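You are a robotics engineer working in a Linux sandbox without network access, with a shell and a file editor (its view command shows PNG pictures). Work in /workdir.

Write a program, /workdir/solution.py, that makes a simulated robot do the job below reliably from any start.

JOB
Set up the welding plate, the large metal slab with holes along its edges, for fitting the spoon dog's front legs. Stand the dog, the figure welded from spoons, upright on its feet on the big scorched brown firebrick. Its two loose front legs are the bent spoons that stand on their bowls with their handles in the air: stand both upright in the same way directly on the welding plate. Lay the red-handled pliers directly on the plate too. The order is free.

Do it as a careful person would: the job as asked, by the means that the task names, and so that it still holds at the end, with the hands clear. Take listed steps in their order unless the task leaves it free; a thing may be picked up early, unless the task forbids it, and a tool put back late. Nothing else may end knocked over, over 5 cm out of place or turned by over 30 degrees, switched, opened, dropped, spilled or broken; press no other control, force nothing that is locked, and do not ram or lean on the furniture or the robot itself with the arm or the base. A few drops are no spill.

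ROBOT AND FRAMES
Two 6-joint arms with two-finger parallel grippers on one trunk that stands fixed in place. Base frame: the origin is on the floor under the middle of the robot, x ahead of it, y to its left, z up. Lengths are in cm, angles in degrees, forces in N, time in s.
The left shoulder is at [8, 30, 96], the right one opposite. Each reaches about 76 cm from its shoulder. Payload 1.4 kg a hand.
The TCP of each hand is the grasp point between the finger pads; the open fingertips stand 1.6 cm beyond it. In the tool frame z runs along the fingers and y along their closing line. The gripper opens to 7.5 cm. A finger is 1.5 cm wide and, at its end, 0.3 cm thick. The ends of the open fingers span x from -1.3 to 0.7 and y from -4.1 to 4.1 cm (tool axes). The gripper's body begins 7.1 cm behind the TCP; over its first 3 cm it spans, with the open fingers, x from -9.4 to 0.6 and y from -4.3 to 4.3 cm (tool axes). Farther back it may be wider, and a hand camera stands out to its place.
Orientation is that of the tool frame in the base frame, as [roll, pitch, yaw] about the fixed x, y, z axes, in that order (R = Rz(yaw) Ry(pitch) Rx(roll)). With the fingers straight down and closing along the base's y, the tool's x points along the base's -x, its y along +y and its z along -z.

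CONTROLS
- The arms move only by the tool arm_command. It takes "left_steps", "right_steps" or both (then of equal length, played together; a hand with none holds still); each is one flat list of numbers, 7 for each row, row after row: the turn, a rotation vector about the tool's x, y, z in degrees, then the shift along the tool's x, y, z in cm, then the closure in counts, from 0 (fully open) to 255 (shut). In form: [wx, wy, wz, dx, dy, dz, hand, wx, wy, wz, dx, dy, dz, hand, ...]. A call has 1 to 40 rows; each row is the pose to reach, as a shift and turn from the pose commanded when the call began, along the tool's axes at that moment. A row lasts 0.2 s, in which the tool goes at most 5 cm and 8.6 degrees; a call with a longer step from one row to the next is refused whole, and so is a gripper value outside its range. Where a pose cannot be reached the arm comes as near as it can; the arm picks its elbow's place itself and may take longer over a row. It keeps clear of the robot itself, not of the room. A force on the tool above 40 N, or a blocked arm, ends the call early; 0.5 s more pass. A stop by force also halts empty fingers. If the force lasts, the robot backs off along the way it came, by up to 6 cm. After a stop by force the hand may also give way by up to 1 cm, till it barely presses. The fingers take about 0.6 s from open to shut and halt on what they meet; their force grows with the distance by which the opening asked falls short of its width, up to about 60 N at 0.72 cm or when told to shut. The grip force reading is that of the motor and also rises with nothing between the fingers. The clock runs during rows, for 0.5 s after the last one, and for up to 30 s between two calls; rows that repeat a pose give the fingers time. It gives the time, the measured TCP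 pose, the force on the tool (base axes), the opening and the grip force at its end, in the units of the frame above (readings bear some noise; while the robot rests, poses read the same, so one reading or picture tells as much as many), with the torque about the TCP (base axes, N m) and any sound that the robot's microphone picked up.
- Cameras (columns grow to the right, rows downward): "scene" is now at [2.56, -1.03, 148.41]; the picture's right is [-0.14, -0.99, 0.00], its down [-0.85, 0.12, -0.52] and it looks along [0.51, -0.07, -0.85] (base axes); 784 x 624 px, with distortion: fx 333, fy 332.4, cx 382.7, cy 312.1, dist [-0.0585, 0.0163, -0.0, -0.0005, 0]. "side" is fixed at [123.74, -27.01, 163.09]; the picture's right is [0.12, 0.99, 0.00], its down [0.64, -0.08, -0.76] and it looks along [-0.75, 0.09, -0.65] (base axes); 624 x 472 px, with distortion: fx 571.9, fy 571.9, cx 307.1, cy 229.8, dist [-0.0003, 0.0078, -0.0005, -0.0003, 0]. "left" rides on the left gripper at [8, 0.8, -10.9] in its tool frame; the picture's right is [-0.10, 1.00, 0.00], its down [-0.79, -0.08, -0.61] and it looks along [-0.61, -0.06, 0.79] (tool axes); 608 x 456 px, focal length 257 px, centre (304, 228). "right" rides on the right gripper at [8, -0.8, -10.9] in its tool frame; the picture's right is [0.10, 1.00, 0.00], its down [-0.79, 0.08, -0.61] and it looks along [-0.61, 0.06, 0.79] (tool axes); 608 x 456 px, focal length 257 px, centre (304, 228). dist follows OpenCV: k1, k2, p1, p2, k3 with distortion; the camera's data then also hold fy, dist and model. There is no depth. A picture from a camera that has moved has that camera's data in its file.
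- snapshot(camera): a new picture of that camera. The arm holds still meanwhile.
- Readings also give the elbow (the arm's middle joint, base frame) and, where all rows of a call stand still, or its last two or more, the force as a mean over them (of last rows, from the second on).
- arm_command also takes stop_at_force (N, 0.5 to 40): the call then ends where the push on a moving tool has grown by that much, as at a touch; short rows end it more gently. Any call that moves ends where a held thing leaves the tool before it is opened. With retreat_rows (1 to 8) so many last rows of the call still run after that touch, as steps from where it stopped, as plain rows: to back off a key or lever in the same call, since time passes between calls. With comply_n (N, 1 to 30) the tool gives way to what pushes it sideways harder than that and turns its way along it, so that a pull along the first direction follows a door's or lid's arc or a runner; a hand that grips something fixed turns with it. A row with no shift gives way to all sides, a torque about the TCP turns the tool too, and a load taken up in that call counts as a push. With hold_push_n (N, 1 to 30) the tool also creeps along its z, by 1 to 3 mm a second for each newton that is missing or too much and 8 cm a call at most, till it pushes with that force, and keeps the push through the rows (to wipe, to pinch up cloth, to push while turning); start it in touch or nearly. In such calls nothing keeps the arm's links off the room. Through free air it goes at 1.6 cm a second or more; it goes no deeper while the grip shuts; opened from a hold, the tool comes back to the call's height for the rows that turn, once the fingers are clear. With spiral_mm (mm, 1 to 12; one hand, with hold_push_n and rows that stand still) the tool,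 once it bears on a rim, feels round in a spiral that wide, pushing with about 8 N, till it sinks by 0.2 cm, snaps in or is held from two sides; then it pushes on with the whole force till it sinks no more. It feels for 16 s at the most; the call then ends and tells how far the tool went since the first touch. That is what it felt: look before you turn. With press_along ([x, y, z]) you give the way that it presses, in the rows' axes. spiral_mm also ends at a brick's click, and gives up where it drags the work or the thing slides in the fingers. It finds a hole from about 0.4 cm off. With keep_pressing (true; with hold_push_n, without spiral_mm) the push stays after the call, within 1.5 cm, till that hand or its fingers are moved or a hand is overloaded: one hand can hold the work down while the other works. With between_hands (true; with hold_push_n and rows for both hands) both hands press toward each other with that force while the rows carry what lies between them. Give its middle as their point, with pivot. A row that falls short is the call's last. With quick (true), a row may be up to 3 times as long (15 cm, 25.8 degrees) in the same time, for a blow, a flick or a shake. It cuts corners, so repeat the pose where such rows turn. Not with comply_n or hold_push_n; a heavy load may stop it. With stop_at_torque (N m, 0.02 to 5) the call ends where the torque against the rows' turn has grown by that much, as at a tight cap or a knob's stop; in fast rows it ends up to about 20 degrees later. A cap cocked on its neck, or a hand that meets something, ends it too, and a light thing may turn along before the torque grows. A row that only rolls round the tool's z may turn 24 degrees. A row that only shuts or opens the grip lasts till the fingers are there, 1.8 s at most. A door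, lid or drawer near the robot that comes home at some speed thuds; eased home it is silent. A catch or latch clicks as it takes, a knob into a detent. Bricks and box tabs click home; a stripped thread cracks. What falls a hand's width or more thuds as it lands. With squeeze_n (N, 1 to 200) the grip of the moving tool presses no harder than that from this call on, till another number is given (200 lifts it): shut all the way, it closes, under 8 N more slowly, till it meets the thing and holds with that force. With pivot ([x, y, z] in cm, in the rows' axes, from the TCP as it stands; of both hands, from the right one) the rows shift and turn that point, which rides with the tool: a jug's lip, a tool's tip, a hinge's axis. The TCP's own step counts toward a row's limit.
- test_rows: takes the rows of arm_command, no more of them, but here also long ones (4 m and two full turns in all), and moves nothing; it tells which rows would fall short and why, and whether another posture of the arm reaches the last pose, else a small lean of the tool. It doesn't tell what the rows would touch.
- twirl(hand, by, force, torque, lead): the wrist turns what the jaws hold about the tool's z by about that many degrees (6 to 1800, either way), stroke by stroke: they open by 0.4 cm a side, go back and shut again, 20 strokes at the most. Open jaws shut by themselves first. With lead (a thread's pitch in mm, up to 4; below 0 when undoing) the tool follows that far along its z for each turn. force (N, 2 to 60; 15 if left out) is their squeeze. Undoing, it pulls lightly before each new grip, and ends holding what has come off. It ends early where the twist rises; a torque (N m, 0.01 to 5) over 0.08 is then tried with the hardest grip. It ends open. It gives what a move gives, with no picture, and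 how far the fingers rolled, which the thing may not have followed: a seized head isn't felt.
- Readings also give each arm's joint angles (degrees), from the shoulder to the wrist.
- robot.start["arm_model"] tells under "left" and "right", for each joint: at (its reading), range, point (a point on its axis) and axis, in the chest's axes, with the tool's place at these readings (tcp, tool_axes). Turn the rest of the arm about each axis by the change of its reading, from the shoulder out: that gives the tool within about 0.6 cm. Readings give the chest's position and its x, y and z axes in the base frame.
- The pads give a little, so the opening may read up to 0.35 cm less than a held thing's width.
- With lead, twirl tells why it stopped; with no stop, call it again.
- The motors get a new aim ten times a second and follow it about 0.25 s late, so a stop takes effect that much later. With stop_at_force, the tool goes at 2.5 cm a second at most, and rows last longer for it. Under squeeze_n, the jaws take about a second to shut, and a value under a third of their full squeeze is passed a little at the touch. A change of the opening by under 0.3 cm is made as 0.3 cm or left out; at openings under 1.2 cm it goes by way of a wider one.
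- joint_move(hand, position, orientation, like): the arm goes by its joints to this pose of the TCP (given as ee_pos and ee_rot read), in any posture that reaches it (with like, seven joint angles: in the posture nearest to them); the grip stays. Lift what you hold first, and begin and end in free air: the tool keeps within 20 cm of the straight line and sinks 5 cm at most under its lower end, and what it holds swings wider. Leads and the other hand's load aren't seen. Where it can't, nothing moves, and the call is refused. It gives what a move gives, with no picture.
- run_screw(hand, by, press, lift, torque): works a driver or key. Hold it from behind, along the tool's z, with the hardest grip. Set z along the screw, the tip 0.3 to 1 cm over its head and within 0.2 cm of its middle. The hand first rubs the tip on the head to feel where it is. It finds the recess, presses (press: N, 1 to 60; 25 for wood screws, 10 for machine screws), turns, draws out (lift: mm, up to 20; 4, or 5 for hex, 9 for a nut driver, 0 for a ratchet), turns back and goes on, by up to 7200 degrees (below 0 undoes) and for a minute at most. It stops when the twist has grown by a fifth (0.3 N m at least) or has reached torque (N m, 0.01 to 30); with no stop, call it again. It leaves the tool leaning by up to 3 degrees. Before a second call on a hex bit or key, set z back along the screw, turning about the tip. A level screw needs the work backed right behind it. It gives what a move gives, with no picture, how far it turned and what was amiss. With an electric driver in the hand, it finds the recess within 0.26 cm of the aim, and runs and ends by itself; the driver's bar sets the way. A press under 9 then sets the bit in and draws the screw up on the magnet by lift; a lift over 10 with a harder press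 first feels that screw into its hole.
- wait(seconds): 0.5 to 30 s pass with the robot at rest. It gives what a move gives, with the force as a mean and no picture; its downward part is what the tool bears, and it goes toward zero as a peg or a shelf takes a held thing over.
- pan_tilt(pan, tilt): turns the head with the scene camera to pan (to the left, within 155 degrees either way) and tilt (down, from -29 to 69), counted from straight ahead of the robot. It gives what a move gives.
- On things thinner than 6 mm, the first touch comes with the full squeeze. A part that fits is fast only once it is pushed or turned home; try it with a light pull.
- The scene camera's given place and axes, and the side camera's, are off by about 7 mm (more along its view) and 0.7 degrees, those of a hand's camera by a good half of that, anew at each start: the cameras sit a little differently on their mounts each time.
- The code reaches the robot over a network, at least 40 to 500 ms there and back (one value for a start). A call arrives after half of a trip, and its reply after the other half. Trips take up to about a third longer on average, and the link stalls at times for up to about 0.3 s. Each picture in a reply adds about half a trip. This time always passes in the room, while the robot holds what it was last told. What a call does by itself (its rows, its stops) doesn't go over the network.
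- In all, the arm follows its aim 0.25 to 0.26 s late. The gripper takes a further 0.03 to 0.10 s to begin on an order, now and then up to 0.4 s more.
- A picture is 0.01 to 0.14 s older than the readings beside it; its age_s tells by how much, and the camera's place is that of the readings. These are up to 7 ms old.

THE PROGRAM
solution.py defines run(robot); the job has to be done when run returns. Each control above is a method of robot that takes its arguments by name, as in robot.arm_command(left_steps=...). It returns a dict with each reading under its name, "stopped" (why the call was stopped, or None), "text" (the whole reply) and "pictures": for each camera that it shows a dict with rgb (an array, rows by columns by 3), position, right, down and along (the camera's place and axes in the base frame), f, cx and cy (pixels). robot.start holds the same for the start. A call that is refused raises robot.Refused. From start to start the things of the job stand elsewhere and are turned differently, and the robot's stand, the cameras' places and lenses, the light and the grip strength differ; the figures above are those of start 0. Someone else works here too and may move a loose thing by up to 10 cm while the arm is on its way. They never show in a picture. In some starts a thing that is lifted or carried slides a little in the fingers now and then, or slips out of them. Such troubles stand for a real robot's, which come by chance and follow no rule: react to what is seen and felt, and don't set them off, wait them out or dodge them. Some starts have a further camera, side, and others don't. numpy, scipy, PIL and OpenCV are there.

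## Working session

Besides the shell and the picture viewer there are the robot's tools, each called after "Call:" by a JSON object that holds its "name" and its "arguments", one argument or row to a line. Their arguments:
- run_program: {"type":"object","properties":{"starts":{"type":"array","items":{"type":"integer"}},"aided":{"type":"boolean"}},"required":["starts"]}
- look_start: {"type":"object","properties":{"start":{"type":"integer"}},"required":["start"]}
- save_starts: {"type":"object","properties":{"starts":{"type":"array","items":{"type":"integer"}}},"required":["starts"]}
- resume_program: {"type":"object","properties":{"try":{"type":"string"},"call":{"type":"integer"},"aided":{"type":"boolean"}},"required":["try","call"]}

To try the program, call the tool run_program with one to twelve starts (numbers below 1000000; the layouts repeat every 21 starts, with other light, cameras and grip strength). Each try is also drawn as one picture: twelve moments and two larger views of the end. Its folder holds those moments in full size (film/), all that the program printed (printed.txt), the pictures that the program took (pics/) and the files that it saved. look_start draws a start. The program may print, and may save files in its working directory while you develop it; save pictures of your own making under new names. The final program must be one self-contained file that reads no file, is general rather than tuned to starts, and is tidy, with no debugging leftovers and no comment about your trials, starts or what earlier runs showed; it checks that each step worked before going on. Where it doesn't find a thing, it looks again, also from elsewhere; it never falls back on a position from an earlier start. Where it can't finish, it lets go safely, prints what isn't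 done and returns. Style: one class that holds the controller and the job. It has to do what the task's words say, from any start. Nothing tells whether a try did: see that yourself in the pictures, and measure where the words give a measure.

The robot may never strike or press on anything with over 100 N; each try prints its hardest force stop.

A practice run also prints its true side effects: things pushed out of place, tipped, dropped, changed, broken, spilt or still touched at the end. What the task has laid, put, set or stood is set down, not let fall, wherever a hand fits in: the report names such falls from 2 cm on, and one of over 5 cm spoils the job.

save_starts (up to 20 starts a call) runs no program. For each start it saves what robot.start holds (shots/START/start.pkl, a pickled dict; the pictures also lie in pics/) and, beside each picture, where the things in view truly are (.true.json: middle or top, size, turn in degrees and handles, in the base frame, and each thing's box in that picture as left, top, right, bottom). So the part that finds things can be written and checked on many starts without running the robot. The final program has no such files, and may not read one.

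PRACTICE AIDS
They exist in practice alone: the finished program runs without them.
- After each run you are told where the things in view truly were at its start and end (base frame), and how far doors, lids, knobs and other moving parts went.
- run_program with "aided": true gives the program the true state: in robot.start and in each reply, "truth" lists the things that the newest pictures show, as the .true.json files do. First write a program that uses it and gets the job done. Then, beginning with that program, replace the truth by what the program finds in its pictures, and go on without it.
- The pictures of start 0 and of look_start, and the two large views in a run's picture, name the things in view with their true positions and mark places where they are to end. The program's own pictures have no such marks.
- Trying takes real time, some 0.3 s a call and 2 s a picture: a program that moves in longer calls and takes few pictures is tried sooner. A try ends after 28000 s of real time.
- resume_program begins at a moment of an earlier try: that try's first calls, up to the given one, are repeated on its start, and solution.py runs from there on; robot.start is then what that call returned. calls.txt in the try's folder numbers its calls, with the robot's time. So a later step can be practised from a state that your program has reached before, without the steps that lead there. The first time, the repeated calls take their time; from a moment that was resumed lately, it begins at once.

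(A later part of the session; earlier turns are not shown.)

```bash
cd /workdir; cat src/p0*.py 2>/dev/null; cat src/p1_geometry.py src/p2_vision.py
```

```text
"""Sets up the welding plate: the spoon dog onto the firebrick, its legs and the pliers onto the plate.

The head camera is calibrated on the plate's holes, and the arms and hand cameras on the bench's
texture and the fingertips. Things are found by fitting their shapes to the edges in the pictures.
What one arm cannot both take and place is set down where the other one reaches it.

Lengths are in cm and angles in degrees; poses are 4x4 matrices in the base frame.
"""
import itertools
from collections import namedtuple

import cv2
import numpy as np
from scipy.spatial import cKDTree
from scipy.spatial.transform import Rotation

HANDS = ('left', 'right')
UP = np.array([0., 0., 1.])


# ---------------------------------------------------------------- poses

def unit(v):
    return v / (np.linalg.norm(v, axis=-1, keepdims=True) + 1e-9)


def turn(x, y, z):
    """The rotation matrix of a rotation vector."""
    return cv2.Rodrigues(np.radians([x, y, z], dtype=float))[0]


def turn_of(rotation):
    return Rotation.from_matrix(rotation).as_rotvec(degrees=True)


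def pose(position=(0, 0, 0), rotation=None):
    result = np.eye(4)
    result[:3, 3] = position
    if rotation is not None:
        result[:3, :3] = rotation
    return result


def standing(x, y, z, yaw):
    return pose((x, y, z), turn(0, 0, yaw))


def yaw_of(frame):
    return np.degrees(np.arctan2(frame[1, 0] - frame[0, 1], frame[0, 0] + frame[1, 1]))


def tilt_of(frame):
    return np.degrees(np.arccos(np.clip(frame[2, 2], -1, 1)))


def inverse(frame):
    return pose(-frame[:3, :3].T @ frame[:3, 3], frame[:3, :3].T)


def apply(frame, points):
    """Points carried by one pose, or by each pose of a stack."""
    return np.asarray(points) @ np.swapaxes(frame[..., :3, :3], -1, -2) + (
        frame[:3, 3] if frame.ndim == 2 else frame[:, None, :3, 3])


def nudge(frame, twist):
    """The pose turned about its own origin and shifted; the twist is in base axes."""
    return pose(frame[:3, 3] + twist[3:], turn(*twist[:3]) @ frame[:3, :3])


def twist_between(start, end):
    return np.r_[turn_of(end[:3, :3] @ start[:3, :3].T), end[:3, 3] - start[:3, 3]]


def alike(first, second, distance, angle):
    return (np.linalg.norm(first[:3, 3] - second[:3, 3]) < distance
            and np.sum(first[:3, :3] * second[:3, :3]) > 1 + 2 * np.cos(np.radians(angle)))


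def raised(frame, height):
    return pose(height * UP) @ frame


def pointing(azimuth, lean, roll=0):
    """The tool's orientation with its fingers leaning from straight down toward an azimuth."""
    return turn(0, 0, azimuth) @ turn(0, -lean, 0) @ np.diag([-1., 1., -1.]) @ turn(0, 0, roll)


def inside_by(corners, points):
    """How far points lie inside a convex polygon with counter-clockwise corners."""
    along = unit(np.roll(corners, -1, 0) - corners)
    offset = points[..., None, :2] - corners
    return (along[:, 0] * offset[..., 1] - along[:, 1] * offset[..., 0]).min(-1)


# ---------------------------------------------------------------- the arms

ARM_BASE = {'left': np.array([6., 30., 96.]), 'right': np.array([6., -30., 96.])}
SHOULDER_OFFSET, UPPER_ARM, FOREARM, FOREARM_BEND, WRIST_LINK = 2., 26.4, 25.22, 13.8, 7.4
WRIST_IN_TOOL = np.array([-4.4, 0., -16.6])
JOINT_RANGE = np.array([[-140, 140], [-80, 110], [2, 175], [-88, 88], [-88, 88], [-118, 118]])
CAMERA_IN_TOOL = {
    hand: pose((8., .82 * side, -10.97), np.array([[-.0975 * side, .9952, 0.],
                                                   [-.7869, -.0772 * side, -.6123],
                                                   [-.6094, -.0597 * side, .7906]]).T)
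    for hand, side in zip(HANDS, (1, -1))}
FULL_OPENING = 7.5

Posture = namedtuple('Posture', 'angles stretch points axes')


def posture(hand, tool):
    """Inverse kinematics for one tool pose or a stack: joint angles, the distance from
    shoulder to wrist, and each joint's point and axis."""
    fingers = tool[..., :3, 2]
    wrist = tool[..., :3, 3] + tool[..., :3, :3] @ WRIST_IN_TOOL
    up = np.broadcast_to(UP, wrist.shape)
    base = np.broadcast_to(ARM_BASE[hand], wrist.shape)
    out = unit((wrist - base) * [1, 1, 0])
    across = np.cross(up, out)

    def dot(a, b):
        return (a * b).sum(-1)

    def heading(angle):
        return np.sin(angle)[..., None] * out + np.cos(angle)[..., None] * up

    pitch = np.arctan2(dot(fingers, out), fingers[..., 2]) % (2 * np.pi)
    shoulder = base + SHOULDER_OFFSET * out
    forearm_end = wrist - WRIST_LINK * heading(pitch)
    span = forearm_end - shoulder
    stretch = np.linalg.norm(span, axis=-1)
    bend = np.arccos(np.clip((stretch ** 2 - UPPER_ARM ** 2 - FOREARM ** 2) / (2 * UPPER_ARM * FOREARM), -1, 1))
    lift = np.arctan2(dot(span, out), span[..., 2]) - np.arctan2(
        FOREARM * np.sin(bend), UPPER_ARM + FOREARM * np.cos(bend))
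    elbow = bend + np.radians(FOREARM_BEND)
    hinge = heading(pitch + np.pi / 2)
    angles = np.degrees(np.stack([
        np.arctan2(out[..., 1], out[..., 0]), lift, elbow, pitch - lift - elbow,
        np.arcsin(np.clip(dot(fingers, across), -1, 1)),
        np.arctan2(dot(tool[..., :3, 0], np.cross(fingers, hinge)), dot(tool[..., :3, 0], hinge))], -1))
    points = np.stack([base, shoulder, shoulder + UPPER_ARM * heading(lift), forearm_end, wrist, wrist], -2)
    return Posture(angles, stretch, points, np.stack([up, across, across, across, hinge, fingers], -2))


def tool_at(hand, angles):
    """Forward kinematics: the tool's pose at given joint angles."""
    swing, lift, elbow, wrist, side, roll = angles
    pitches = np.radians([lift, lift + elbow - FOREARM_BEND, lift + elbow + wrist])
    links = np.array([UPPER_ARM, FOREARM, WRIST_LINK])
    plane = turn(0, 0, swing)
    rotation = plane @ turn(0, lift + elbow + wrist, 0) @ turn(-side, 0, 0) @ turn(0, 0, roll)
    return pose(ARM_BASE[hand] + plane @ [SHOULDER_OFFSET + links @ np.sin(pitches), 0, links @ np.cos(pitches)]
                - rotation @ WRIST_IN_TOOL, rotation)


def line(start, end, step=1.):
    """Poses along the straight way to an end pose, about step cm or twice as many degrees apart."""
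    twist = twist_between(start, end)
    count = int(max(np.linalg.norm(twist[:3]) / 2, np.linalg.norm(twist[3:])) / step) + 1
    return np.array([nudge(start, twist * (i + 1) / count) for i in range(count)])


def sweep(hand, start, end):
    """Poses along the way on which each joint turns evenly."""
    first, last = posture(hand, start).angles, posture(hand, end).angles
    count = int(np.abs(last - first).max() / 2.5) + 1
    return np.array([tool_at(hand, first + (last - first) * (i + 1) / count) for i in range(count)])


def reach_margin(hand, tool):
    """Roughly how many cm a tool pose lies within the arm's reach and joint limits."""
    arm = posture(hand, tool)
    free = np.minimum(arm.angles - JOINT_RANGE[:, 0], JOINT_RANGE[:, 1] - arm.angles).min(-1)
    return np.minimum(UPPER_ARM + FOREARM - arm.stretch, free / 4)


def joint_effect(hand, tool):
    """The twist of the tool for one degree at each joint, as a 6x6 matrix."""
    arm = posture(hand, tool)
    return np.vstack([arm.axes.T, np.radians(np.cross(arm.axes, tool[:3, 3] - arm.points)).T])


# ---------------------------------------------------------------- pictures

# hidden masks the pixels that the robot itself covers; cache keeps the filtered pictures.
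View = namedtuple('View', 'rgb frame focal centre dist hidden cache')


def make_view(picture):
    left, _, right = np.linalg.svd(np.array([picture['right'], picture['down'], picture['along']], float).T)
    rgb = np.ascontiguousarray(picture['rgb'])
    return View(rgb, pose(picture['position'], left @ right),
                np.array([picture['f'], picture.get('fy', picture['f'])]),
                np.array([picture['cx'], picture['cy']], float),
                np.array(picture.get('dist', [0] * 5), float), np.zeros(rgb.shape[:2], np.uint8), {})


def project(view, points):
    local = (points - view.frame[:3, 3]) @ view.frame[:3, :3]
    flat = np.clip(local[..., :2] / np.maximum(local[..., 2:], .5), -3, 3)
    if view.dist.any():
        k1, k2, p1, p2, k3 = view.dist
        r = np.minimum(flat[..., :1] ** 2 + flat[..., 1:] ** 2, 3)
        flat = flat * (1 + r * (k1 + r * (k2 + r * k3)) + 2 * (p1 * flat[..., 1:] + p2 * flat[..., :1])) + r * [p2, p1]
    return flat * view.focal + view.centre


def rays(view, pixels):
    flat = (np.asarray(pixels, float) - view.centre) / view.focal
    if view.dist.any():
        flat = cv2.undistortPoints(flat.reshape(-1, 1, 2), np.eye(3), view.dist).reshape(flat.shape)
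    return unit(np.concatenate([flat, np.ones_like(flat[..., :1])], -1)) @ view.frame[:3, :3].T


def at_height(view, pixels, height):
    """Where the rays through pixels meet a level plane."""
    direction, eye = rays(view, pixels), view.frame[:3, 3]
    return eye + direction * ((height - eye[2]) / np.minimum(direction[..., 2], -.02))[..., None]


def sample(image, pixels, outside=0.):
    """Interpolates an image at a two-dimensional array of pixels."""
    return cv2.remap(image, pixels.astype(np.float32), None, cv2.INTER_LINEAR,
                     borderMode=cv2.BORDER_CONSTANT, borderValue=outside)


def look_up(view, image, points, outside):
    """The values of an image at the pixels where a view shows points."""
    columns, rows = np.int32(project(view, points).round()).T
    shown = ((points - view.frame[:3, 3]) @ view.frame[:3, 2] > 1) & (
        (rows >= 0) & (rows < image.shape[0]) & (columns >= 0) & (columns < image.shape[1]))
    return np.where(shown, image[rows * shown, columns * shown], outside)


def blot(mask, view, balls, value):
    """Paints balls (x, y, z, radius) into a mask."""
    depths = apply(inverse(view.frame), balls[:, :3])[:, 2]
    for pixel, depth, radius in zip(project(view, balls[:, :3]), depths, balls[:, 3]):
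        if depth > 5:
            cv2.circle(mask, tuple(map(round, pixel)), round(radius * view.focal[0] / depth), value, -1)


def blurred(image, sigma):
    return cv2.GaussianBlur(image, (0, 0), sigma)


def disc(radius):
    return cv2.getStructuringElement(cv2.MORPH_ELLIPSE, (2 * radius + 1, 2 * radius + 1))


def channel(view, name):
    """The picture as log brightness ('grey'), redness ('red') or brownness ('brown')."""
    if name not in view.cache:
        r, g, b = np.moveaxis(view.rgb.astype(np.float32), -1, 0)
        if name == 'grey':
            view.cache[name] = np.log((r + 2 * g + b) / 4 + 15)
        elif name == 'red':
            view.cache[name] = 2 * np.clip((r - g - np.abs(g - b)) / (r + 30) - .1, 0, .5)
        else:
            view.cache[name] = 3 * np.clip((r - b) / (r + b + 30), -.2, .2)
    return view.cache[name]


def slopes(view, name, sigma):
    """A channel's gradient, scaled to the height of a step, and zero where the robot is seen."""
    if (name, sigma) not in view.cache:
        smooth = blurred(channel(view, name), sigma)
        gradient = np.dstack([cv2.Sobel(smooth, cv2.CV_32F, 1, 0), cv2.Sobel(smooth, cv2.CV_32F, 0, 1)])
        gradient[cv2.dilate(view.hidden, disc(int(sigma + .5))) > 0] = 0
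        view.cache[name, sigma] = gradient * np.float32((sigma + .6) * 2.5 / 8)
    return view.cache[name, sigma]


def grain(image):
    """The fine texture of a log brightness image, with its contrast levelled."""
    return np.tanh(12 * (blurred(image, .7) - blurred(image, 4)))


def match_patches(expected, seen, usable, reach, half=10, step=7):
    """Finds patches of one image again in another; gives their pixels in both."""
    padded = cv2.copyMakeBorder(seen, reach, reach, reach, reach, cv2.BORDER_CONSTANT)
    whole = cv2.erode(usable.astype(np.uint8), np.ones((2 * half - 3,) * 2, np.uint8))
    pairs = []
    for y, x in itertools.product(*(range(half, size - half, step) for size in seen.shape)):
        if not whole[y, x]:
            continue
        fit = cv2.matchTemplate(padded[y - half:y + half + 1 + 2 * reach, x - half:x + half + 1 + 2 * reach],
                                expected[y - half:y + half + 1, x - half:x + half + 1], cv2.TM_CCOEFF_NORMED)
        _, best, _, (i, j) = cv2.minMaxLoc(fit)
        if best > .5 and 0 < i < 2 * reach and 0 < j < 2 * reach:
            pairs.append([x, y, x + i - reach + vertex(*fit[j, i - 1:i + 2]),
                          y + j - reach + vertex(*fit[j - 1:j + 2, i])])
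    pairs = np.array(pairs, float).reshape(-1, 4)
    return pairs[:, :2], pairs[:, 2:]


def vertex(before, middle, after):
    """The offset of a peak from the middle one of three samples."""
    return .5 * (before - after) / min(before - 2 * middle + after, -1e-9)


def agreeing(first, second, tolerance, rng):
    """The largest set of ray pairs that one rotation maps onto each other."""
    best = np.zeros(len(first), bool)
    for _ in range(150):
        pair = rng.choice(len(first), 2, replace=False)
        left, _, right = np.linalg.svd(first[pair].T @ second[pair])
        rotation = left @ np.diag([1, 1, np.linalg.det(left @ right)]) @ right
        fits = np.linalg.norm(second @ rotation.T - first, axis=1) < tolerance
        if fits.sum() > best.sum():
            best = fits
    return best
```

```bash
cd /workdir; cat src/p3_shapes.py src/p4_hand.py src/p4b_grasps.py
```

```text
# ---------------------------------------------------------------- shapes

# A strip is a list of (x, y, z, half width) with its width along y; a dome is an egg-shaped
# half ellipsoid (a whole one if closed). Each thing's origin is on the ground beneath it.
Strip = namedtuple('Strip', 'path half_thickness colour weight', defaults=(.1, 'grey', 1.))
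Dome = namedtuple('Dome', 'centre radii rotation closed weight', defaults=((0, 0, 0), False, 1.))
Rim = namedtuple('Rim', 'corners colour weight')
Outline = namedtuple('Outline', 'points tangents outwards weights signs colours')

BOWL = (3.53, 1.98, .55)
BOWL_TAPER = .15
BRICK_HEIGHT = 3.
BRICK_TOP = np.array([[11., 4.1], [-2.3, 8.9], [-13.5, -2.5], [5.7, -9.7]])
PLATE_THICKNESS = 2.
PLATE_TOP = np.array([[15.45, 28.7], [-15.45, 28.7], [-15.45, -28.7], [15.45, -28.7]])
PLATE_HOLES = np.array([[x, y, 0] for x in (-13.95, 13.95) for y in (20.76, 6.62, -7.82, -23.25)])


def mirrored(*parts):
    """The parts together with their mirror images across the thing's middle plane."""
    images = [part._replace(path=np.multiply(part.path, (1, -1, 1, 1))) if isinstance(part, Strip) else
              part._replace(centre=np.multiply(part.centre, (1, -1, 1)), rotation=np.multiply(part.rotation, (-1, 1, -1)))
              for part in parts]
    return list(parts) + images


SHAPES = {
    'leg': [Dome((0, 0, 0), BOWL),
            Strip([(3.75, 0, .5, .25), (4.05, 0, 1.6, .22), (3.93, 0, 3.5, .24), (3.38, 0, 7, .5),
                   (2.82, 0, 10.3, .7), (2.62, 0, 11.9, .4)], weight=.8)],
    'dog': mirrored(Dome((0, 3.15, 0), BOWL, (0, 0, -6)),
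                    Strip([(3.8, 2.7, .7, .25), (4.8, 2.5, 2.4, .2), (2.2, 1.65, 7.9, .6), (3.8, 1., 11.7, .65)],
                          weight=.6),
                    Dome((-11.3, 1.95, 14.35), (2.1, 1.4, .5), (-12, 96, 0), True, .4)) + [
        Strip([(2.8, 0, 10.85, .56), (-8., 0, 9.3, .25), (-10., 0, 11.35, .25)], weight=.8),
        Strip([(3.6, 0, 10.7, .3), (4.8, 0, 11.3, .2), (5.9, 0, 13, .28), (6.4, 0, 15.5, .55), (6.75, 0, 18.2, .62)],
              weight=.5),
        Dome((-14.2, 0, 11.3), (3.6, 2.05, 1.), (0, -6, 0), True, .6)],
    'pliers': mirrored(Strip([(1.4, 1.4, .8, .85), (-1.5, 1.88, .8, .62), (-5, 2.1, .8, .56), (-8.5, 2., .8, .56)],
                             .75, 'red'),
                       Strip([(1.7, 1.3, .8, .4), (3.3, .8, .8, .4)], .4, weight=.4)) + [
        Strip([(3.3, 0, .75, 1.3), (5.5, 0, .75, 1.25), (7.3, 0, .75, .95), (8.5, 0, .75, .55)], .45, weight=.5),
        *(Rim([(1.6, y - .6, .9), (1.6, y + .6, .9)], 'red', 1.5) for y in (1.4, -1.4)),
        *(Rim([(-8.7, y + .4, .9), (-8.7, y - .4, .9)], 'red', 1.5) for y in (2., -2.))],
    'brick': [Rim(np.c_[BRICK_TOP[[2, 3, 0, 1]], [BRICK_HEIGHT] * 4], 'brown', 1.),
              Rim(np.c_[BRICK_TOP[[0, 1, 2, 3, 0]], [BRICK_HEIGHT] * 5], 'grey', .7)],
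}

# The outer and inner edge of the finger on the tool's +y side when it is fully open.
FINGER_OUTLINE = np.array([(.65, 5.32, -3.19), (.65, 4.52, -1.24), (.65, 4.1, 1.6),
                           (.65, 3.75, 1.6), (-.31, 3.75, 1.42), (-2.54, 3.75, -1.29)])


def resampled(path, spacing):
    """Evenly spread points on a polyline (with any further columns), and its direction there."""
    path = np.asarray(path, float)
    steps = np.diff(path[:, :3], axis=0)
    run = np.r_[0, np.cumsum(np.linalg.norm(steps, axis=1))]
    count = max(int(run[-1] / spacing), 2)
    places = (np.arange(count) + .5) * run[-1] / count
    return (np.stack([np.interp(places, run, column) for column in path.T], 1),
            unit(steps)[np.searchsorted(run, places) - 1])


def egg(dome, directions):
    """Points of the unit sphere carried onto a dome."""
    points = directions * dome.radii
    points[:, 1] *= 1 + BOWL_TAPER * directions[:, 0]
    return points @ turn(*dome.rotation).T + dome.centre


def body(parts):
    """Balls (x, y, z, radius) that cover a shape."""
    balls = []
    angle = np.radians(np.arange(0, 360, 22.5))
    ring = np.c_[np.cos(angle), np.sin(angle), 0 * angle]
    for part in parts:
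        if isinstance(part, Dome):
            points = egg(part, np.vstack([.9 * ring, .45 * ring[::2]]))
            balls.append(np.c_[points, np.full(len(points), .3 + .4 * part.closed)])
        elif isinstance(part, Strip):
            spine, _ = resampled(part.path, .9)
            balls.append(np.c_[spine[:, :3], np.maximum(spine[:, 3], .3)])
    return np.vstack(balls)


def outline(parts, eye, thinnest, spacing=.6):
    """Samples of the edges that a shape shows to an eye in its own frame. Strips are drawn no
    thinner than a blurred picture shows them. A sign of 1 means darker inside, -1 a stronger
    colour inside, and 0 either."""
    pieces = []
    for part in parts:
        if isinstance(part, Dome):
            toward = unit((eye - part.centre) @ turn(*part.rotation) / part.radii)
            side = unit(np.cross(UP, toward))
            count = int(3 * (part.radii[0] + part.radii[1]) / spacing)
            angle = (np.arange(count)[:, None] + .5) * 2 * np.pi / count
            far = np.cross(toward, side)
            near = far if part.closed else np.cross(UP, side)
            points = egg(part, np.cos(angle) * side + np.sin(angle) * np.where(np.sin(angle) > 0, far, near))
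            tangents = unit(np.roll(points, -1, 0) - np.roll(points, 1, 0))
            pieces.append((points, tangents, unit(points - part.centre), part.weight, 0 if part.closed else 1, 'grey'))
        elif isinstance(part, Strip):
            spine, tangents = resampled(part.path, spacing * 1.5)
            outward = unit(np.cross(tangents, eye - spine[:, :3]))
            face = unit(np.cross(tangents, [0, 1, 0]))
            half = np.hypot(spine[:, 3] * (outward * np.cross(face, tangents)).sum(1),
                            part.half_thickness * (outward * face).sum(1))
            for side in (outward, -outward):
                pieces.append((spine[:, :3] + side * np.maximum(half, thinnest)[:, None], tangents, side,
                               part.weight, 0 if part.colour == 'grey' else -1, part.colour))
        else:
            points, tangents = resampled(part.corners, spacing * 1.5)
            pieces.append((points, tangents, np.cross(tangents, UP), part.weight,
                           0 if part.colour == 'grey' else -1, part.colour))
    counts = [len(piece[0]) for piece in pieces]
    columns = list(zip(*pieces))
    return Outline(*map(np.vstack, columns[:3]), *(np.repeat(column, counts) for column in columns[3:]))


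def edge_support(view, edges, frames, sigma):
    """For each pose of a stack and each edge sample, from -1 to 1, how well the picture shows it."""
    pixels = project(view, apply(frames, edges.points))
    middle = frames[len(frames) // 2]
    along, outward = (project(view, apply(middle, edges.points + .1 * way)) - pixels[len(frames) // 2]
                      for way in (edges.tangents, edges.outwards))
    along = unit(along).astype(np.float32)
    normal = along[:, ::-1] * np.float32([1, -1])
    normal *= np.sign((normal * outward).sum(1, keepdims=True))
    support = np.zeros(pixels.shape[:2], np.float32)
    for colour in set(edges.colours):
        chosen = edges.colours == colour
        gradient = sample(slopes(view, colour, sigma), pixels[:, chosen])
        step, clutter = (gradient[..., 0] * way[chosen, 0] + gradient[..., 1] * way[chosen, 1] for way in (normal, along))
        sign = edges.signs[chosen].astype(np.float32)
        step = np.where(sign > 0, np.maximum(step, -.4 * step), np.where(sign < 0, -step, np.abs(step)))
        support[:, chosen] = (step - np.abs(clutter)) / (np.abs(step) + np.abs(clutter) + .2)
    return support


def shape_score(views, parts, frames, sigma, spacing=.6):
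    """The mean edge support of a shape in views, for a stack of poses that lie close together.
    Edges count where they are in sight, and the less the smaller the picture shows them."""
    middle = frames[len(frames) // 2]
    total, weight = 0, .15
    for view in views:
        eye = apply(inverse(middle), view.frame[:3, 3])
        scale = view.focal[0] / np.linalg.norm(eye)
        edges = outline(parts, eye, (sigma + .4) / scale, spacing)
        in_sight = look_up(view, view.hidden, apply(middle, edges.points), 1) == 0
        weights = edges.weights / edges.weights.sum() * min(scale / 5, 2) * in_sight
        total, weight = total + edge_support(view, edges, frames, sigma) @ weights, weight + weights.sum()
    return total / weight


def candidates(views, parts, rest, places, sigma, spacing, count):
    """The poses at which a shape, resting in a given way, fits blurred pictures best, no two alike."""
    found = []
    tiles = np.unique(places[:, :2] // 14, axis=0, return_inverse=True)[1].ravel()
    for tile, yaw in itertools.product(np.unique(tiles), range(0, 360, 12)):
        frames = np.tile(standing(0, 0, 0, yaw) @ rest, ((tiles == tile).sum(), 1, 1))
        frames[:, :3, 3] += places[tiles == tile]
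        scores = shape_score(views, parts, frames, sigma, spacing)
        found += [(scores[i], frames[i]) for i in np.argsort(-scores)[:5]]
    chosen = []
    for _, frame in sorted(found, key=lambda entry: -entry[0]):
        if len(chosen) < count and not any(alike(frame, other, 2, 30) for other in chosen):
            chosen.append(frame)
    return chosen


def nudged_stack(frame, twists, pivot):
    """A pose moved by each of many twists, which are given in its own axes about a pivot."""
    moves = np.tile(np.eye(4), (len(twists), 1, 1))
    moves[:, :3, :3] = Rotation.from_rotvec(twists[:, :3], degrees=True).as_matrix()
    moves[:, :3, 3] = twists[:, 3:] + pivot - moves[:, :3, :3] @ pivot
    return frame @ moves


def climb(score, frame, spread, sigmas, rng, pivot=np.zeros(3), stiffness=0., count=160):
    """Raises score(poses, sigma) by a narrowing random search from blurred to sharp pictures.
    spread is the first search range of the twist; stiffness holds the pose near its start."""
    best, scale = np.zeros(6), np.asarray(spread, float)
    pull = stiffness / np.where(scale > 0, scale, 1) ** 2
    for sigma in sigmas:
        for _ in range(3):
            twists = best + rng.normal(size=(count, 6)) * scale * rng.choice([.3, 1], (count, 1))
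            twists[count // 2] = best
            values = score(nudged_stack(frame, twists, pivot), sigma) - twists ** 2 @ pull
            best, scale = twists[values.argmax()], scale * .72
    return values.max(), nudged_stack(frame, best[None], pivot)[0]


def hand_balls(opening):
    """Balls (x, y, z, radius) in the tool frame that cover the fingers, the gripper and its camera."""
    fingers = [(x, side * (opening / 2 + y), z, radius) for side in (1, -1) for x, y, z, radius in (
        (-.3, .1, .9, .8), (-.6, .3, -.8, 1.2), (-1.4, .5, -3., 1.9), (-2.2, .6, -5.5, 2.7))]
    body = [(x, y, -8.6, 2.4) for x in (-1.5, -7.) for y in (-3., 0., 3.)]
    return np.array(fingers + body + [(-4.4, 0, -12.5, 3.4), (-4.4, 0, -16.6, 4.), (1.5, 0, -11.5, 1.6),
                                      (4.7, 0, -11.5, 1.6), (8.7, 0, -11.6, 2.6)])


def arm_balls(hand, tool, opening):
    """The centres and radii of balls that cover an arm, for one tool pose or a stack."""
    joints, balls = posture(hand, tool).points, hand_balls(opening)
    links = [joints[..., i, :] * (1 - share) + joints[..., i + 1, :] * share
             for i, shares in ((1, (0, .2, .4, .6, .8)), (2, (0, .17, .33, .5, .67, .83)), (3, (0, .5)))
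             for share in shares]
    return (np.concatenate([apply(tool, balls[:, :3]), np.stack(links, -2)], -2),
            np.r_[balls[:, 3], [5.5] * 6, [4.5] * 7])


def finger_edges(opening):
    """The outline samples of both fingers in the tool frame."""
    points, tangents = resampled(FINGER_OUTLINE - [0, (FULL_OPENING - opening) / 2, 0], .12)
    eye = CAMERA_IN_TOOL['left'][:3, 3] * [1, 0, 1]
    outwards = unit(np.cross(tangents, points - eye))
    both = [np.vstack([part, part * [1, -1, 1]]) for part in (points, tangents, outwards)]
    ones = np.ones(len(both[0]))
    return Outline(*both, ones, ones, np.full(len(ones), 'grey'))


# ---------------------------------------------------------------- the things and how to hold them

# frame is the tool's pose on the thing; widths are what the shut fingers may read on it.
Grasp = namedtuple('Grasp', 'frame opening widths cost')
# How a kind of thing is searched for: grid and edge spacing in cm, blur in pixels, the least
# local contrast at its place and the least score that counts as found.
Search = namedtuple('Search', 'grid spacing sigma contrast score')

SEARCHES = {'brick': Search(1.3, 1.5, 2.5, 0., .22), 'dog': Search(.8, 1.8, 1.8, .15, .18),
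            'pliers': Search(.8, 1.3, 1.8, .13, .3), 'leg': Search(.5, 1., 1.3, .15, .19)}
KINDS = {'brick': 'brick', 'dog': 'dog', 'pliers': 'pliers', 'first leg': 'leg', 'second leg': 'leg'}
BODIES = {kind: body(SHAPES[kind]) for kind in ('dog', 'pliers', 'leg')}
STANDOFF = 6.


def leg_grasps():
    """The top of the handle, by its faces or by its edges."""
    for side, lean in itertools.product((0, 90, 180, 270), (15, 25, 35, 45, 55)):
        slant, widths = (-9.6, (.03, .6)) if side % 180 else (0, (.7, 1.7))
        yield Grasp(pose((2.85, 0, 10.1), turn(0, slant, 0) @ pointing(side, lean)) @ pose((0, 0, .3)),
                    3.8, widths, abs(lean - 35) / 100)


def dog_grasps():
    """The faces of the tail; held by the tail's edges, the dog would swing head down."""
    for side, lean in itertools.product((90, 270), (30, 40, 48, 55, 62)):
        yield Grasp(pose((6.5, 0, 16.2), turn(0, 7, 0) @ pointing(side, lean)) @ pose((0, 0, 1)),
                    4., (.03, .6), abs(lean - 50) / 100)


def pliers_grasps():
    """Across both handles with the fingertips on the ground; skewed and rolled for more reach."""
    for side, lean, (skew, roll) in itertools.product((0, 180), (15, 30, 42), ((0, 0), (12, 0), (22, 0), (24, 5))):
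        for sign in (1, -1) if skew else (1,):
            rotation = turn(0, 0, side + sign * skew) @ turn(sign * roll, 0, 0) @ pointing(0, lean)
            tips = np.array([(.65, y, 1.6) for y in (-2.6, 2.6)]) @ rotation.T
            yield Grasp(pose((-.3, 0, -tips[:, 2].min()), rotation), FULL_OPENING, (3.8, 6.2), skew / 20 + roll / 5)


GRASPS = {'leg': list(leg_grasps()), 'dog': list(dog_grasps()), 'pliers': list(pliers_grasps())}
```

```bash
cd /workdir; cat src/p5_class.py
```

```text
# ---------------------------------------------------------------- the job

BENCH_HEIGHT = 85.
HEAD_AIMS = ((-8, 52), (-25, 50), (12, 50), (-8, 40))
# At rest the hands leave the head's view free, and their cameras see the bench from both sides.
REST = {'left': pose((36, 37, 109), pointing(-25, 32)), 'right': pose((36, -45, 109), pointing(20, 34))}
LOOKOUTS = {'left': (pose((38, 24, 108), pointing(-10, 25)), pose((42, 14, 110), pointing(-45, 30))),
            'right': (pose((38, -32, 110), pointing(0, 30)), pose((40, -16, 111), pointing(35, 33)))}

# Where the unknowns lie in the calibration state, and how far each may be expected to be off.
HEAD, PLATE = np.arange(0, 6), np.arange(6, 10)
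JOINTS = {'left': np.arange(10, 16), 'right': np.arange(28, 34)}
MOUNT = {hand: JOINTS[hand] + 6 for hand in HANDS}
SLACK = {hand: JOINTS[hand] + 12 for hand in HANDS}
SLACK_SPREAD = np.array([.25] * 3 + [.12] * 3)
STATE_SPREAD = np.r_[[.45] * 3, .4, .4, .6, 20, 20, .4, 20,
                     np.tile(np.r_[.9, .9, .9, 1.5, 1.5, 2.5, [.3] * 3, .25, .25, .35, SLACK_SPREAD], 2)]


class Trouble(Exception):
    """A step did not work out."""


class PlateSetter:
    """Calibrates the robot, finds the things and moves them to their places."""

    def __init__(self, robot):
        self.robot = robot
        self.readings = robot.start
        self.rng = np.random.default_rng(0)
        self.state = np.zeros(len(STATE_SPREAD))
        self.covariance = np.diag(STATE_SPREAD ** 2)
        self.commanded = {hand: self.read_pose(hand) for hand in HANDS}
        self.closure = dict.fromkeys(HANDS, 0)
        self.overview = None
        self.things = {}
        self.other_balls = np.zeros((0, 4))

    # ------------------------------------------------------------ calibration

    def read_pose(self, hand):
        rotation = Rotation.from_euler('xyz', self.readings[hand + '_ee_rot'], degrees=True)
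        return pose(self.readings[hand + '_ee_pos'], rotation.as_matrix())

    def opening(self, hand):
        return self.readings[hand + '_gripper_width']

    def tool_pose(self, hand):
        """Where the tool truly is."""
        reading = self.read_pose(hand)
        return nudge(reading, joint_effect(hand, reading) @ self.state[JOINTS[hand]] + self.state[SLACK[hand]])

    def reading_for(self, hand, tool):
        """What the arm reads when the tool truly is at a pose."""
        reading = tool
        for _ in range(2):
            reading = nudge(tool, -joint_effect(hand, reading) @ self.state[JOINTS[hand]] - self.state[SLACK[hand]])
        return reading

    @staticmethod
    def head_view(raw, state):
        return raw._replace(frame=raw.frame @ nudge(np.eye(4), state[HEAD]))

    @staticmethod
    def camera_mount(hand, state):
        return CAMERA_IN_TOOL[hand] @ nudge(np.eye(4), state[MOUNT[hand]])

    def plate_pose(self, state=None):
        x, y, z, yaw = (self.state if state is None else state)[PLATE]
        return standing(x, y, BENCH_HEIGHT + PLATE_THICKNESS + z, yaw)

    def fused(self, misfit, unknowns, start=None):
        """The state and covariance that also explain misfit(state), an array of pixel errors in
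        units of their noise. Starting from a given state, outliers get little weight."""
        prior = np.linalg.inv(self.covariance)
        state = (self.state if start is None else start).copy()
        for round_ in range(4):
            errors = misfit(state)
            jacobian = np.zeros((errors.size, len(state)))
            for index in unknowns:
                probe = state.copy()
                probe[index] += .01
                jacobian[:, index] = (misfit(probe) - errors).ravel() / .01
            weights = np.repeat(1 / (1 + (errors ** 2).sum(1)), 2)
            if start is None and round_ == 0:
                weights[:] = 1
            information = prior + jacobian.T @ (jacobian * weights[:, None])
            state -= np.linalg.solve(information, prior @ (state - self.state) + jacobian.T @ (weights * errors.ravel()))
        return state, np.linalg.inv(information)

    def find_holes(self, view):
        """Pixels of the round dark spots that could be the plate's holes."""
        cell = .2
        x, y = np.meshgrid(np.arange(20, 100, cell), np.arange(-90, 70, cell), indexing='ij')
        pixels = project(view, np.dstack([x, y, np.full_like(x, self.plate_pose()[2, 3])]))
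        top = sample(np.where(view.hidden, np.float32(0), channel(view, 'grey')), pixels)
        ring = disc(8) - np.pad(disc(6), 2)
        darkness = cv2.erode(blurred(top, 1), ring) - blurred(top, 2)
        peaks = np.argwhere((darkness > .4) & (darkness == cv2.dilate(darkness, disc(5))) & (top > 0))
        spots = []
        for i, j in sorted(peaks, key=lambda peak: -darkness[tuple(peak)])[:25]:
            window = np.s_[max(i - 6, 0):i + 7, max(j - 6, 0):j + 7]
            brightness = np.exp(top[window])
            weights = np.clip(.7 - brightness / np.percentile(brightness, 80), 0, .3)
            if 25 < weights.sum() / .3 < 80:
                spots.append((pixels[window] * weights[..., None]).sum((0, 1)) / weights.sum())
        return np.array(spots).reshape(-1, 2)

    def locate_plate(self, raw):
        """Finds the plate by the pattern of its holes and calibrates the head camera on it."""
        view = self.head_view(raw, self.state)
        pixels = self.find_holes(view)
        if len(pixels) < 4:
            return False
        spots = at_height(view, pixels, self.plate_pose()[2, 3])[:, :2] @ [1, 1j]
        holes = PLATE_HOLES[:, :2] @ [1, 1j]
        best = 0
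        for a, b in itertools.combinations(range(len(spots)), 2):
            for i, j in itertools.permutations(range(len(holes)), 2):
                factor = (spots[b] - spots[a]) / (holes[j] - holes[i])
                if abs(abs(factor) - 1) < .04:
                    centre = spots[a] - factor * holes[i]
                    gaps = np.abs((centre + factor * holes)[:, None] - spots)
                    merit = np.clip(1 - gaps.min(1) ** 2, 0, 1).sum()
                    if merit > best:
                        best, match = merit, (centre, factor, gaps.min(1) < 1, gaps.argmin(1))
        if best < 4.3:
            return False
        centre, factor, seen, spot = match
        self.state[PLATE[[0, 1, 3]]] = centre.real, centre.imag, np.degrees(np.angle(factor))
        loose = PLATE[[0, 1, 3]]
        self.covariance[loose], self.covariance[:, loose] = 0, 0
        self.covariance[loose, loose] = STATE_SPREAD[loose] ** 2
        self.state, self.covariance = self.fused(
            lambda state: (project(self.head_view(raw, state), apply(self.plate_pose(state), PLATE_HOLES[seen]))
                           - pixels[spot[seen]]) / .5, np.r_[HEAD, PLATE])
        return True

    def plate_corners(self):
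        return apply(self.plate_pose(), np.c_[PLATE_TOP, np.zeros(4)])[:, :2]

    def ground_level(self):
        return self.plate_pose()[2, 3] - PLATE_THICKNESS

    def ground_points(self, view, pixels):
        """Where rays meet the bare plate or bench, and whether it is the plate."""
        height = self.plate_pose()[2, 3]
        on_plate = inside_by(self.plate_corners(), at_height(view, pixels, height)) > 0
        return at_height(view, pixels, height - PLATE_THICKNESS * ~on_plate), on_plate

    def calibrate_fingers(self, hand, raw):
        """Tells from the fingers' outlines how the camera sits on the hand."""
        view = raw._replace(frame=self.camera_mount(hand, self.state), hidden=np.zeros_like(raw.hidden), cache={})
        edges = finger_edges(self.opening(hand))
        doubt = np.sqrt(np.diag(self.covariance)[MOUNT[hand][3]])
        _, found = climb(lambda frames, sigma: edge_support(view, edges, frames, sigma).mean(1), np.eye(4),
                         [.3, .3, .3, .3, .3, .3], (3, 2, 1.2, .8) if doubt > .15 else (2, 1.2, .8), self.rng)
        support = edge_support(view, edges, found[None], .8)[0]
        if min(half.mean() for half in np.split(support, 2)) > .4:
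            marks = edges.points[np.linspace(0, len(support) - 1, 8).astype(int)]
            pixels = project(view, apply(found, marks))
            self.state, self.covariance = self.fused(
                lambda state: project(raw._replace(frame=self.camera_mount(hand, state)), marks) - pixels, MOUNT[hand])

    def mask_gripper(self, hand, raw):
        """Marks the fingers and the gripper's body in a hand picture."""
        view = raw._replace(frame=self.camera_mount(hand, self.state))
        finger = np.vstack([(.65, 6.1, -6.), FINGER_OUTLINE, (-4.6, 3.75, -3.9), (-6., 3.75, -7.)])
        finger -= [0, (FULL_OPENING - self.opening(hand)) / 2, 0]
        body = np.array([(x, y, z) for x, z in ((0., -5.2), (.65, -10.)) for y in (-6.2, 6.2)])
        for part in (finger, finger * [1, -1, 1]):
            cv2.fillPoly(raw.hidden, [project(view, part).astype(np.int32)], 1)
        cv2.fillConvexPoly(raw.hidden, cv2.convexHull(project(view, body).astype(np.int32)), 1)
        raw.hidden[:] = cv2.dilate(raw.hidden, disc(3))

    def calibrate_hand(self, hand, raw):
        """Finds the hand camera's true pose by matching the bench's texture to the overview.
        Gives the calibrated view, and whether the match succeeded."""
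        reading = raw.frame @ inverse(CAMERA_IN_TOOL[hand])
        effect = joint_effect(hand, reading)
        slack = SLACK[hand]
        self.state[slack], self.covariance[slack], self.covariance[:, slack] = 0, 0, 0
        self.covariance[slack, slack] = SLACK_SPREAD ** 2

        def hand_view(state):
            return raw._replace(
                frame=nudge(reading, effect @ state[JOINTS[hand]] + state[slack]) @ self.camera_mount(hand, state))

        rows, columns = raw.hidden.shape
        grid = np.dstack(np.meshgrid(np.arange(columns), np.arange(rows)))
        seen = grain(cv2.pyrDown(channel(raw, 'grey')))
        doubt = np.sqrt(np.trace(effect[:3] @ self.covariance[np.ix_(JOINTS[hand], JOINTS[hand])] @ effect[:3].T))
        state = self.state
        for reach in (22, 7, 3) if doubt > 1.5 else (7, 3):
            view, head = hand_view(state), self.head_view(self.overview, state)
            source = project(head, self.ground_points(view, grid)[0])
            usable = (sample(self.bare, source) > 0) & (rays(view, grid)[..., 2] < -.25) & (raw.hidden == 0)
            expected = grain(cv2.pyrDown(sample(channel(head, 'grey'), source)))
            origins, pixels = (2 * half_size for half_size in match_patches(expected, seen, usable[::2, ::2], reach))
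            if len(origins) > 12 and reach > 3:
                keep = agreeing(rays(view, origins), rays(view, pixels), .015, self.rng)
                origins, pixels = origins[keep], pixels[keep]
            if len(origins) <= 12:
                return hand_view(self.state), False
            points, on_plate = self.ground_points(view, origins)
            marks = project(head, points)

            def misfit(state):
                heights = self.plate_pose(state)[2, 3] - PLATE_THICKNESS * ~on_plate
                points = at_height(self.head_view(self.overview, state), marks, heights)
                return (project(hand_view(state), points) - pixels) / 1.5

            state, covariance = self.fused(misfit, np.r_[HEAD, PLATE[2], JOINTS[hand], MOUNT[hand], slack],
                                           state if reach == 3 else None)
        matched = (np.linalg.norm(misfit(state), axis=1) < 1).sum() > 15
        if matched:
            self.state, self.covariance = state, covariance
        return hand_view(self.state), matched

    # ------------------------------------------------------------ seeing

    def snapshot(self, camera):
        return make_view(self.robot.snapshot(camera=camera)['pictures'][camera])

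    def hand_look(self, hand):
        """A calibrated picture of a hand's camera."""
        raw = self.snapshot(hand)
        if self.closure[hand] < 200:
            self.calibrate_fingers(hand, raw)
        self.mask_gripper(hand, raw)
        return self.calibrate_hand(hand, raw)

    def head_snapshot(self):
        """A picture of the head camera with the arms masked."""
        raw = self.snapshot('scene')
        view = self.head_view(raw, self.state)
        for hand in HANDS:
            centres, radii = arm_balls(hand, self.tool_pose(hand), self.opening(hand))
            blot(raw.hidden, view, np.c_[centres, 1.1 * radii + .5], 1)
        return raw

    def surface_masks(self, view):
        """Splits a picture of the work area into bare surface and clutter, which is dark or coloured."""
        rows, columns = view.hidden.shape
        points, _ = self.ground_points(view, np.dstack(np.meshgrid(np.arange(columns), np.arange(rows))))
        grey = blurred(channel(view, 'grey'), .8)
        near = (np.abs(points[..., 0] - 65) < 45) & (np.abs(points[..., 1]) < 75) & (view.hidden == 0)
        light = near & (grey > np.percentile(grey[near], 85) - .9)
        tint = np.log(blurred(view.rgb.astype(np.float32), 1) + 20)
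        tint = tint - tint.mean(-1, keepdims=True)
        coloured = np.linalg.norm(tint - np.median(tint[light], 0), axis=-1) > .12
        level = cv2.medianBlur(np.uint8(grey * 40), 41) / 40
        odd = (np.abs(grey - level) > .55) | (grey < np.median(grey[light]) - 1.1)
        clutter = cv2.morphologyEx(np.uint8((odd | coloured) & near), cv2.MORPH_CLOSE, disc(2))
        blot(clutter, view, np.c_[apply(self.plate_pose(), PLATE_HOLES), np.full(len(PLATE_HOLES), 1.3)], 0)
        return np.uint8(near & (clutter == 0)), clutter

    def set_overview(self, raw):
        """Keeps a head picture as the map of the bench, and finds the bench's outline in it."""
        self.overview = raw
        view = self.head_view(raw, self.state)
        self.bare, self.clutter = self.surface_masks(view)
        _, labels, sizes, _ = cv2.connectedComponentsWithStats(cv2.morphologyEx(self.bare, cv2.MORPH_OPEN, disc(5)))
        pixels = np.argwhere(labels == 1 + sizes[1:, cv2.CC_STAT_AREA].argmax())[::7, ::-1]
        hull = cv2.convexHull(np.float32(at_height(view, pixels, self.ground_level())[:, :2]))
        self.bench = cv2.approxPolyDP(hull, 1, True)[:, 0]
```

```bash
cd /workdir; cat src/p6_survey.py src/p7_motion.py; cat dev/mk.sh dev/hook.py dev/x0.py dev/x1.py
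```

```text
    # ------------------------------------------------------------ finding the things

    def slabs(self):
        """The outlines and heights of the bench, the plate and the brick."""
        slabs = [(self.bench, self.ground_level()), (self.plate_corners(), self.plate_pose()[2, 3])]
        if 'brick' in self.things:
            top = apply(self.things['brick'], np.c_[BRICK_TOP, [BRICK_HEIGHT] * 4])
            slabs.append((top[:, :2], top[0, 2]))
        return slabs

    def grounded(self, places, kind):
        """Places at the height of what lies beneath them."""
        heights = np.full(len(places), self.ground_level())
        for corners, top in self.slabs()[1:2 if kind == 'brick' else 3]:
            heights[inside_by(corners, places) > 0] = top
        return np.c_[places[:, :2], heights]

    def balls_of(self, name, frame=None):
        balls = BODIES[KINDS[name]]
        return np.c_[apply(self.things[name] if frame is None else frame, balls[:, :3]), balls[:, 3]]

    def fit(self, kind, views, frame, spread=(0, 0, 6, .6, .6, 0), sigmas=(1.6, 1.), count=60):
        """The score and pose of the best fit near a pose; the spread is in base axes."""
        origin = pose(frame[:3, 3])
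        rest = inverse(origin) @ frame
        score, found = climb(lambda frames, sigma: shape_score(views, SHAPES[kind], frames @ rest, sigma),
                             origin, spread, sigmas, self.rng, count=count)
        return score, found @ rest

    def search(self, name, views, around=None):
        """The best fit of a thing near a pose or anywhere in reach, apart from the other things."""
        kind, head = KINDS[name], views[0]
        how = SEARCHES[kind]
        places = np.mgrid[28:78:how.grid, -62:50:how.grid].reshape(2, -1).T
        if around is not None:
            places = places[np.linalg.norm(places - around[:2, 3], axis=1) < 13]
        places = self.grounded(places[inside_by(self.bench, places) > 1.5], kind)
        grey = channel(head, 'grey')
        contrast = np.sqrt(blurred((blurred(grey, .8) - blurred(grey, 5)) ** 2, head.focal[0] / 65))
        places = places[look_up(head, contrast, places, 0) >= how.contrast]
        taken = [self.balls_of(other)[:, :3] for other in self.things if other not in (name, 'brick')]
        taken = cKDTree(np.vstack(taken + [np.zeros(3)]))
        places = places[taken.query(places)[0] > 1.5]
        starts = [] if around is None else [around]
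        if len(places):
            starts += candidates(views if kind == 'leg' else [head], SHAPES[kind], np.eye(4), places,
                                 how.sigma, how.spacing, 8 if starts else 24)
        fits = [self.fit(kind, views, start) for start in starts]
        fits = [(score, frame) for score, frame in fits if taken.query(frame[:3, 3])[0] > 1.5]
        return max(fits, key=lambda entry: entry[0], default=(0, None))

    def find_things(self, views):
        """Finds each thing anew, first near where it was last known to be."""
        for name, kind in KINDS.items():
            last = self.things.pop(name, None)
            score, frame = (0, None) if last is None else self.search(name, views, last)
            if score < SEARCHES[kind].score:
                score, frame = self.search(name, views)
            self.note('found', name, score, frame)
            if score >= SEARCHES[kind].score:
                self.things[name] = self.fit(kind, views, frame, (0, 0, 1.5, .15, .15, 0), (.9,), 120)[1]

    def map_clutter(self, views):
        """Fills with balls the space in which no camera rules out some other thing."""
        head, mask = views[0], self.clutter.copy()
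        for name in self.things.keys() - {'brick'}:
            blot(mask, head, self.balls_of(name) + [0, 0, 0, .9], 0)
        for number, (corners, top) in enumerate(self.slabs()[1:]):
            rims = np.vstack([np.c_[corners, np.full(4, top - depth)] for depth in (0, PLATE_THICKNESS + number)])
            sides = cv2.fillConvexPoly(np.zeros_like(mask), cv2.convexHull(np.int32(project(head, rims).round())), 1)
            if number == 0:
                cv2.fillConvexPoly(sides, np.int32(project(head, rims[:4]).round()), 0)
            mask[cv2.dilate(sides, disc(3 + 2 * number)) > 0] = 0
        pixels = np.argwhere(cv2.morphologyEx(mask, cv2.MORPH_OPEN, np.ones((2, 2), np.uint8)))[::2, ::-1]
        ground, _ = self.ground_points(head, pixels)
        within = (inside_by(self.bench, ground) > 1) & (ground[:, 0] < 85)
        pixels, ground = pixels[within], ground[within]
        points = np.vstack([at_height(head, pixels, ground[:, 2] + height) for height in np.arange(1.3, 10, .8)])
        for view in views[1:]:
            bare = cv2.erode(self.surface_masks(view)[0], disc(2))
            points = points[look_up(view, bare, points, 0) == 0]
        points = np.unique(np.round(np.vstack([at_height(head, pixels, ground[:, 2] + .4), points]) * 2), axis=0) / 2
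        self.other_balls = np.c_[points, np.full(len(points), .3)]

    def note(self, *what):
        pass


    # ------------------------------------------------------------ moving

    def command(self, hand, poses, **options):
        """Plays commanded poses as rows, one each, and tells why the call was stopped, if it was."""
        for first in range(0, len(poses), 40):
            origin = inverse(self.commanded[hand])
            steps = [origin @ target for target in poses[first:first + 40]]
            rows = [float(value) for step in steps
                    for value in (*turn_of(step[:3, :3]), *step[:3, 3], self.closure[hand])]
            self.readings = self.robot.arm_command(**{hand + '_steps': rows}, **options)
            if self.readings['stopped']:
                self.commanded[hand] = self.read_pose(hand)
                return self.readings['stopped']
            self.commanded[hand] = poses[first + len(steps) - 1]
        return None

    def follow(self, hand, path, speed=3., **options):
        """Moves the tool through true poses at up to speed cm a row, starting and ending gently."""
        here = self.commanded[hand]
        knots = [here] + [self.reading_for(hand, tool) for tool in path]
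        twists = np.array([twist_between(a, b) for a, b in zip(knots, knots[1:])])
        run = np.r_[0, np.cumsum(np.maximum(np.linalg.norm(twists[:, :3], axis=1) / 2,
                                            np.linalg.norm(twists[:, 3:], axis=1)) + 1e-6)]
        count = int(run[-1] / speed) + 3
        pace = np.minimum(np.minimum(np.arange(1, count + 1), np.arange(count, 0, -1)) * .35, 1)
        places = np.interp(np.cumsum(pace) / pace.sum() * run[-1], run, np.arange(len(knots)))
        starts = np.minimum(places.astype(int), len(twists) - 1)
        return self.command(hand, [nudge(knots[i], twists[i] * (place - i)) for i, place in zip(starts, places)],
                            **options)

    def settle(self, hand, tool):
        """Makes up for what the soft joints fall short of a pose."""
        for _ in range(2):
            miss = twist_between(self.tool_pose(hand), tool)
            if np.linalg.norm(miss[3:]) < .15 or np.linalg.norm(miss[3:]) > 2:
                break
            self.command(hand, [nudge(self.commanded[hand], .8 * miss)] * 2)

    def set_opening(self, hand, opening, **options):
        self.closure[hand] = int(round(255 * (1 - opening / FULL_OPENING)))
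        self.command(hand, [self.commanded[hand]] * 3, **options)
#!/bin/bash
# builds /workdir/dev/sol.py (clean) from the parts
cat /workdir/src/p*.py > /workdir/dev/sol.py

# ======== dev helpers
import pickle, json, time
np.set_printoptions(precision=2,suppress=True,linewidth=200)
OFF={'leg':('bent spoon leg',(-.45,0)),'dog':('spoon dog',(5,0)),'pliers':('pliers',(0,1.)),'brick':('scorched firebrick',(1.7,.7))}
class Spy:
    """logs every call"""
    def __init__(s,r): s.r=r; s.start=r.start; s.Refused=r.Refused; s.log=[]; s.truth=r.start.get('truth'); s.n=0
    def __getattr__(s,n):
        def f(**k):
            rep=getattr(s.r,n)(**k); s.n+=1
            if 'truth' in rep: s.truth=rep['truth']
            s.log.append((n,k,rep)); return rep
        return f
    def save(s): pickle.dump((s.start,s.log),open('log.pkl','wb'))
    def things(s,n): return [t for t in s.truth if t['name']==OFF.get(n,(n,))[0]]
    def tell(s,n): return [(t['centre'],t['yaw'],t['tilt'],t['foot_top_z'][0]) for t in s.things(n)]
class X(PlateSetter):
    def go(s,h,T,sp=3.5): return s.follow(h,sweep(h,s.tool_pose(h),T),sp)
    def lin(s,h,T,sp=2.,**k): return s.follow(h,line(s.tool_pose(h),T),sp,**k)
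    def setup(s,hands):
        for h in HANDS:
            s.lin(h,pose((-6,0,6))@s.tool_pose(h),3); s.go(h,pose((22,44 if h=='left' else -48,107),pointing(0,30)))
        s.robot.pan_tilt(pan=-8,tilt=52); raw=s.head_snapshot(); s.locate_plate(raw); s.set_overview(raw)
        s.pc=s.robot.things('welding plate')[0]['centre']
        for h in hands:
            for p,a in (([((36,25,106),(-10,20,0)),((42,18,106),(-40,30,0))]) if h=='left' else [((36,-40,110),(10,30,0)),((38,-18,106),(25,28,0))]):
                s.go(h,pose(p,pointing(*a))); s.hand_look(h)
    def tf(s,name,k=0):
        t=s.robot.things(name)[k]; F=standing(*t['centre'][:2],round(t['foot_top_z'][0]),t['yaw']+(90 if name=='brick' else 0))@pose((*OFF[name][1],0))
        return s.plate_pose()@inverse(standing(s.pc[0],s.pc[1],87,0))@F
    def st(s,h,tag,name):
        r=s.readings; print(tag,'w',r[h+'_gripper_width'],'F',r[h+'_contact_force'],r['stopped'] or '',s.robot.tell(name))
    def pick(s,h,name,F,G,opening=5,back=6,**k):
        s.go(h,raised(F@G@pose((0,0,-back)),5)); s.lin(h,F@G@pose((0,0,-back))); v,ok=s.hand_look(h)
        sc,F2=climb(lambda f,sg:shape_score([v],SHAPES[name],f,sg),F,[0,0,3,.5,.5,0],(3,2,1.2,.8),s.rng); print('fit',ok,round(sc,2),twist_between(F,F2)[2:5]); F=F2
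        s.set_opening(h,opening); s.lin(h,F@G,1.5); s.settle(h,F@G); s.st(h,'at',name)
        s.set_opening(h,0,**k); s.st(h,'shut',name); return F
    def down(s,h,T,name,n=6,step=.2,top=.6):
        s.lin(h,raised(T,top),1.); out=[]
        for i in range(n):
            s.command(h,[raised(s.commanded[h],-step)]); out.append((round(s.tool_pose(h)[2,3]-T[2,3],2),s.readings[h+'_contact_force'][2]))
        print('down',' '.join('%.2f/%.1f'%o for o in out)); s.st(h,'down',name)
REST={'left':pose((36,37,109),pointing(-25,32)),'right':pose((36,-45,109),pointing(20,34))}
LOOKS={'left':[pose((38,24,108),pointing(-10,25)),pose((42,14,110),pointing(-45,30))],'right':[pose((38,-32,110),pointing(0,30)),pose((40,-16,111),pointing(35,33))]}
def run(robot):
    r=Spy(robot); s=X(r)
    for h in HANDS:
        T=s.tool_pose(h); up=pose((-6,0,6))@T; top=pose((27,36 if h=='left' else -36,105),pointing(0,25))
        P=np.concatenate([line(T,up),sweep(h,up,top),sweep(h,top,REST[h])]); s.follow(h,P,3.5)
    r.pan_tilt(pan=-8,tilt=52); raw=s.head_snapshot(); ok=s.locate_plate(raw); s.set_overview(raw); out=[ok]
    for h in HANDS:
        for T in LOOKS[h]:
            s.go(h,T); out.append(s.hand_look(h)[1])
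        s.go(h,REST[h])
    for h in HANDS: out.append(s.hand_look(h)[1])
    print(''.join('.' if o else 'X' for o in out)); s.lin('left',pose((36,36,125),pointing(-25,25))); r.save()
```

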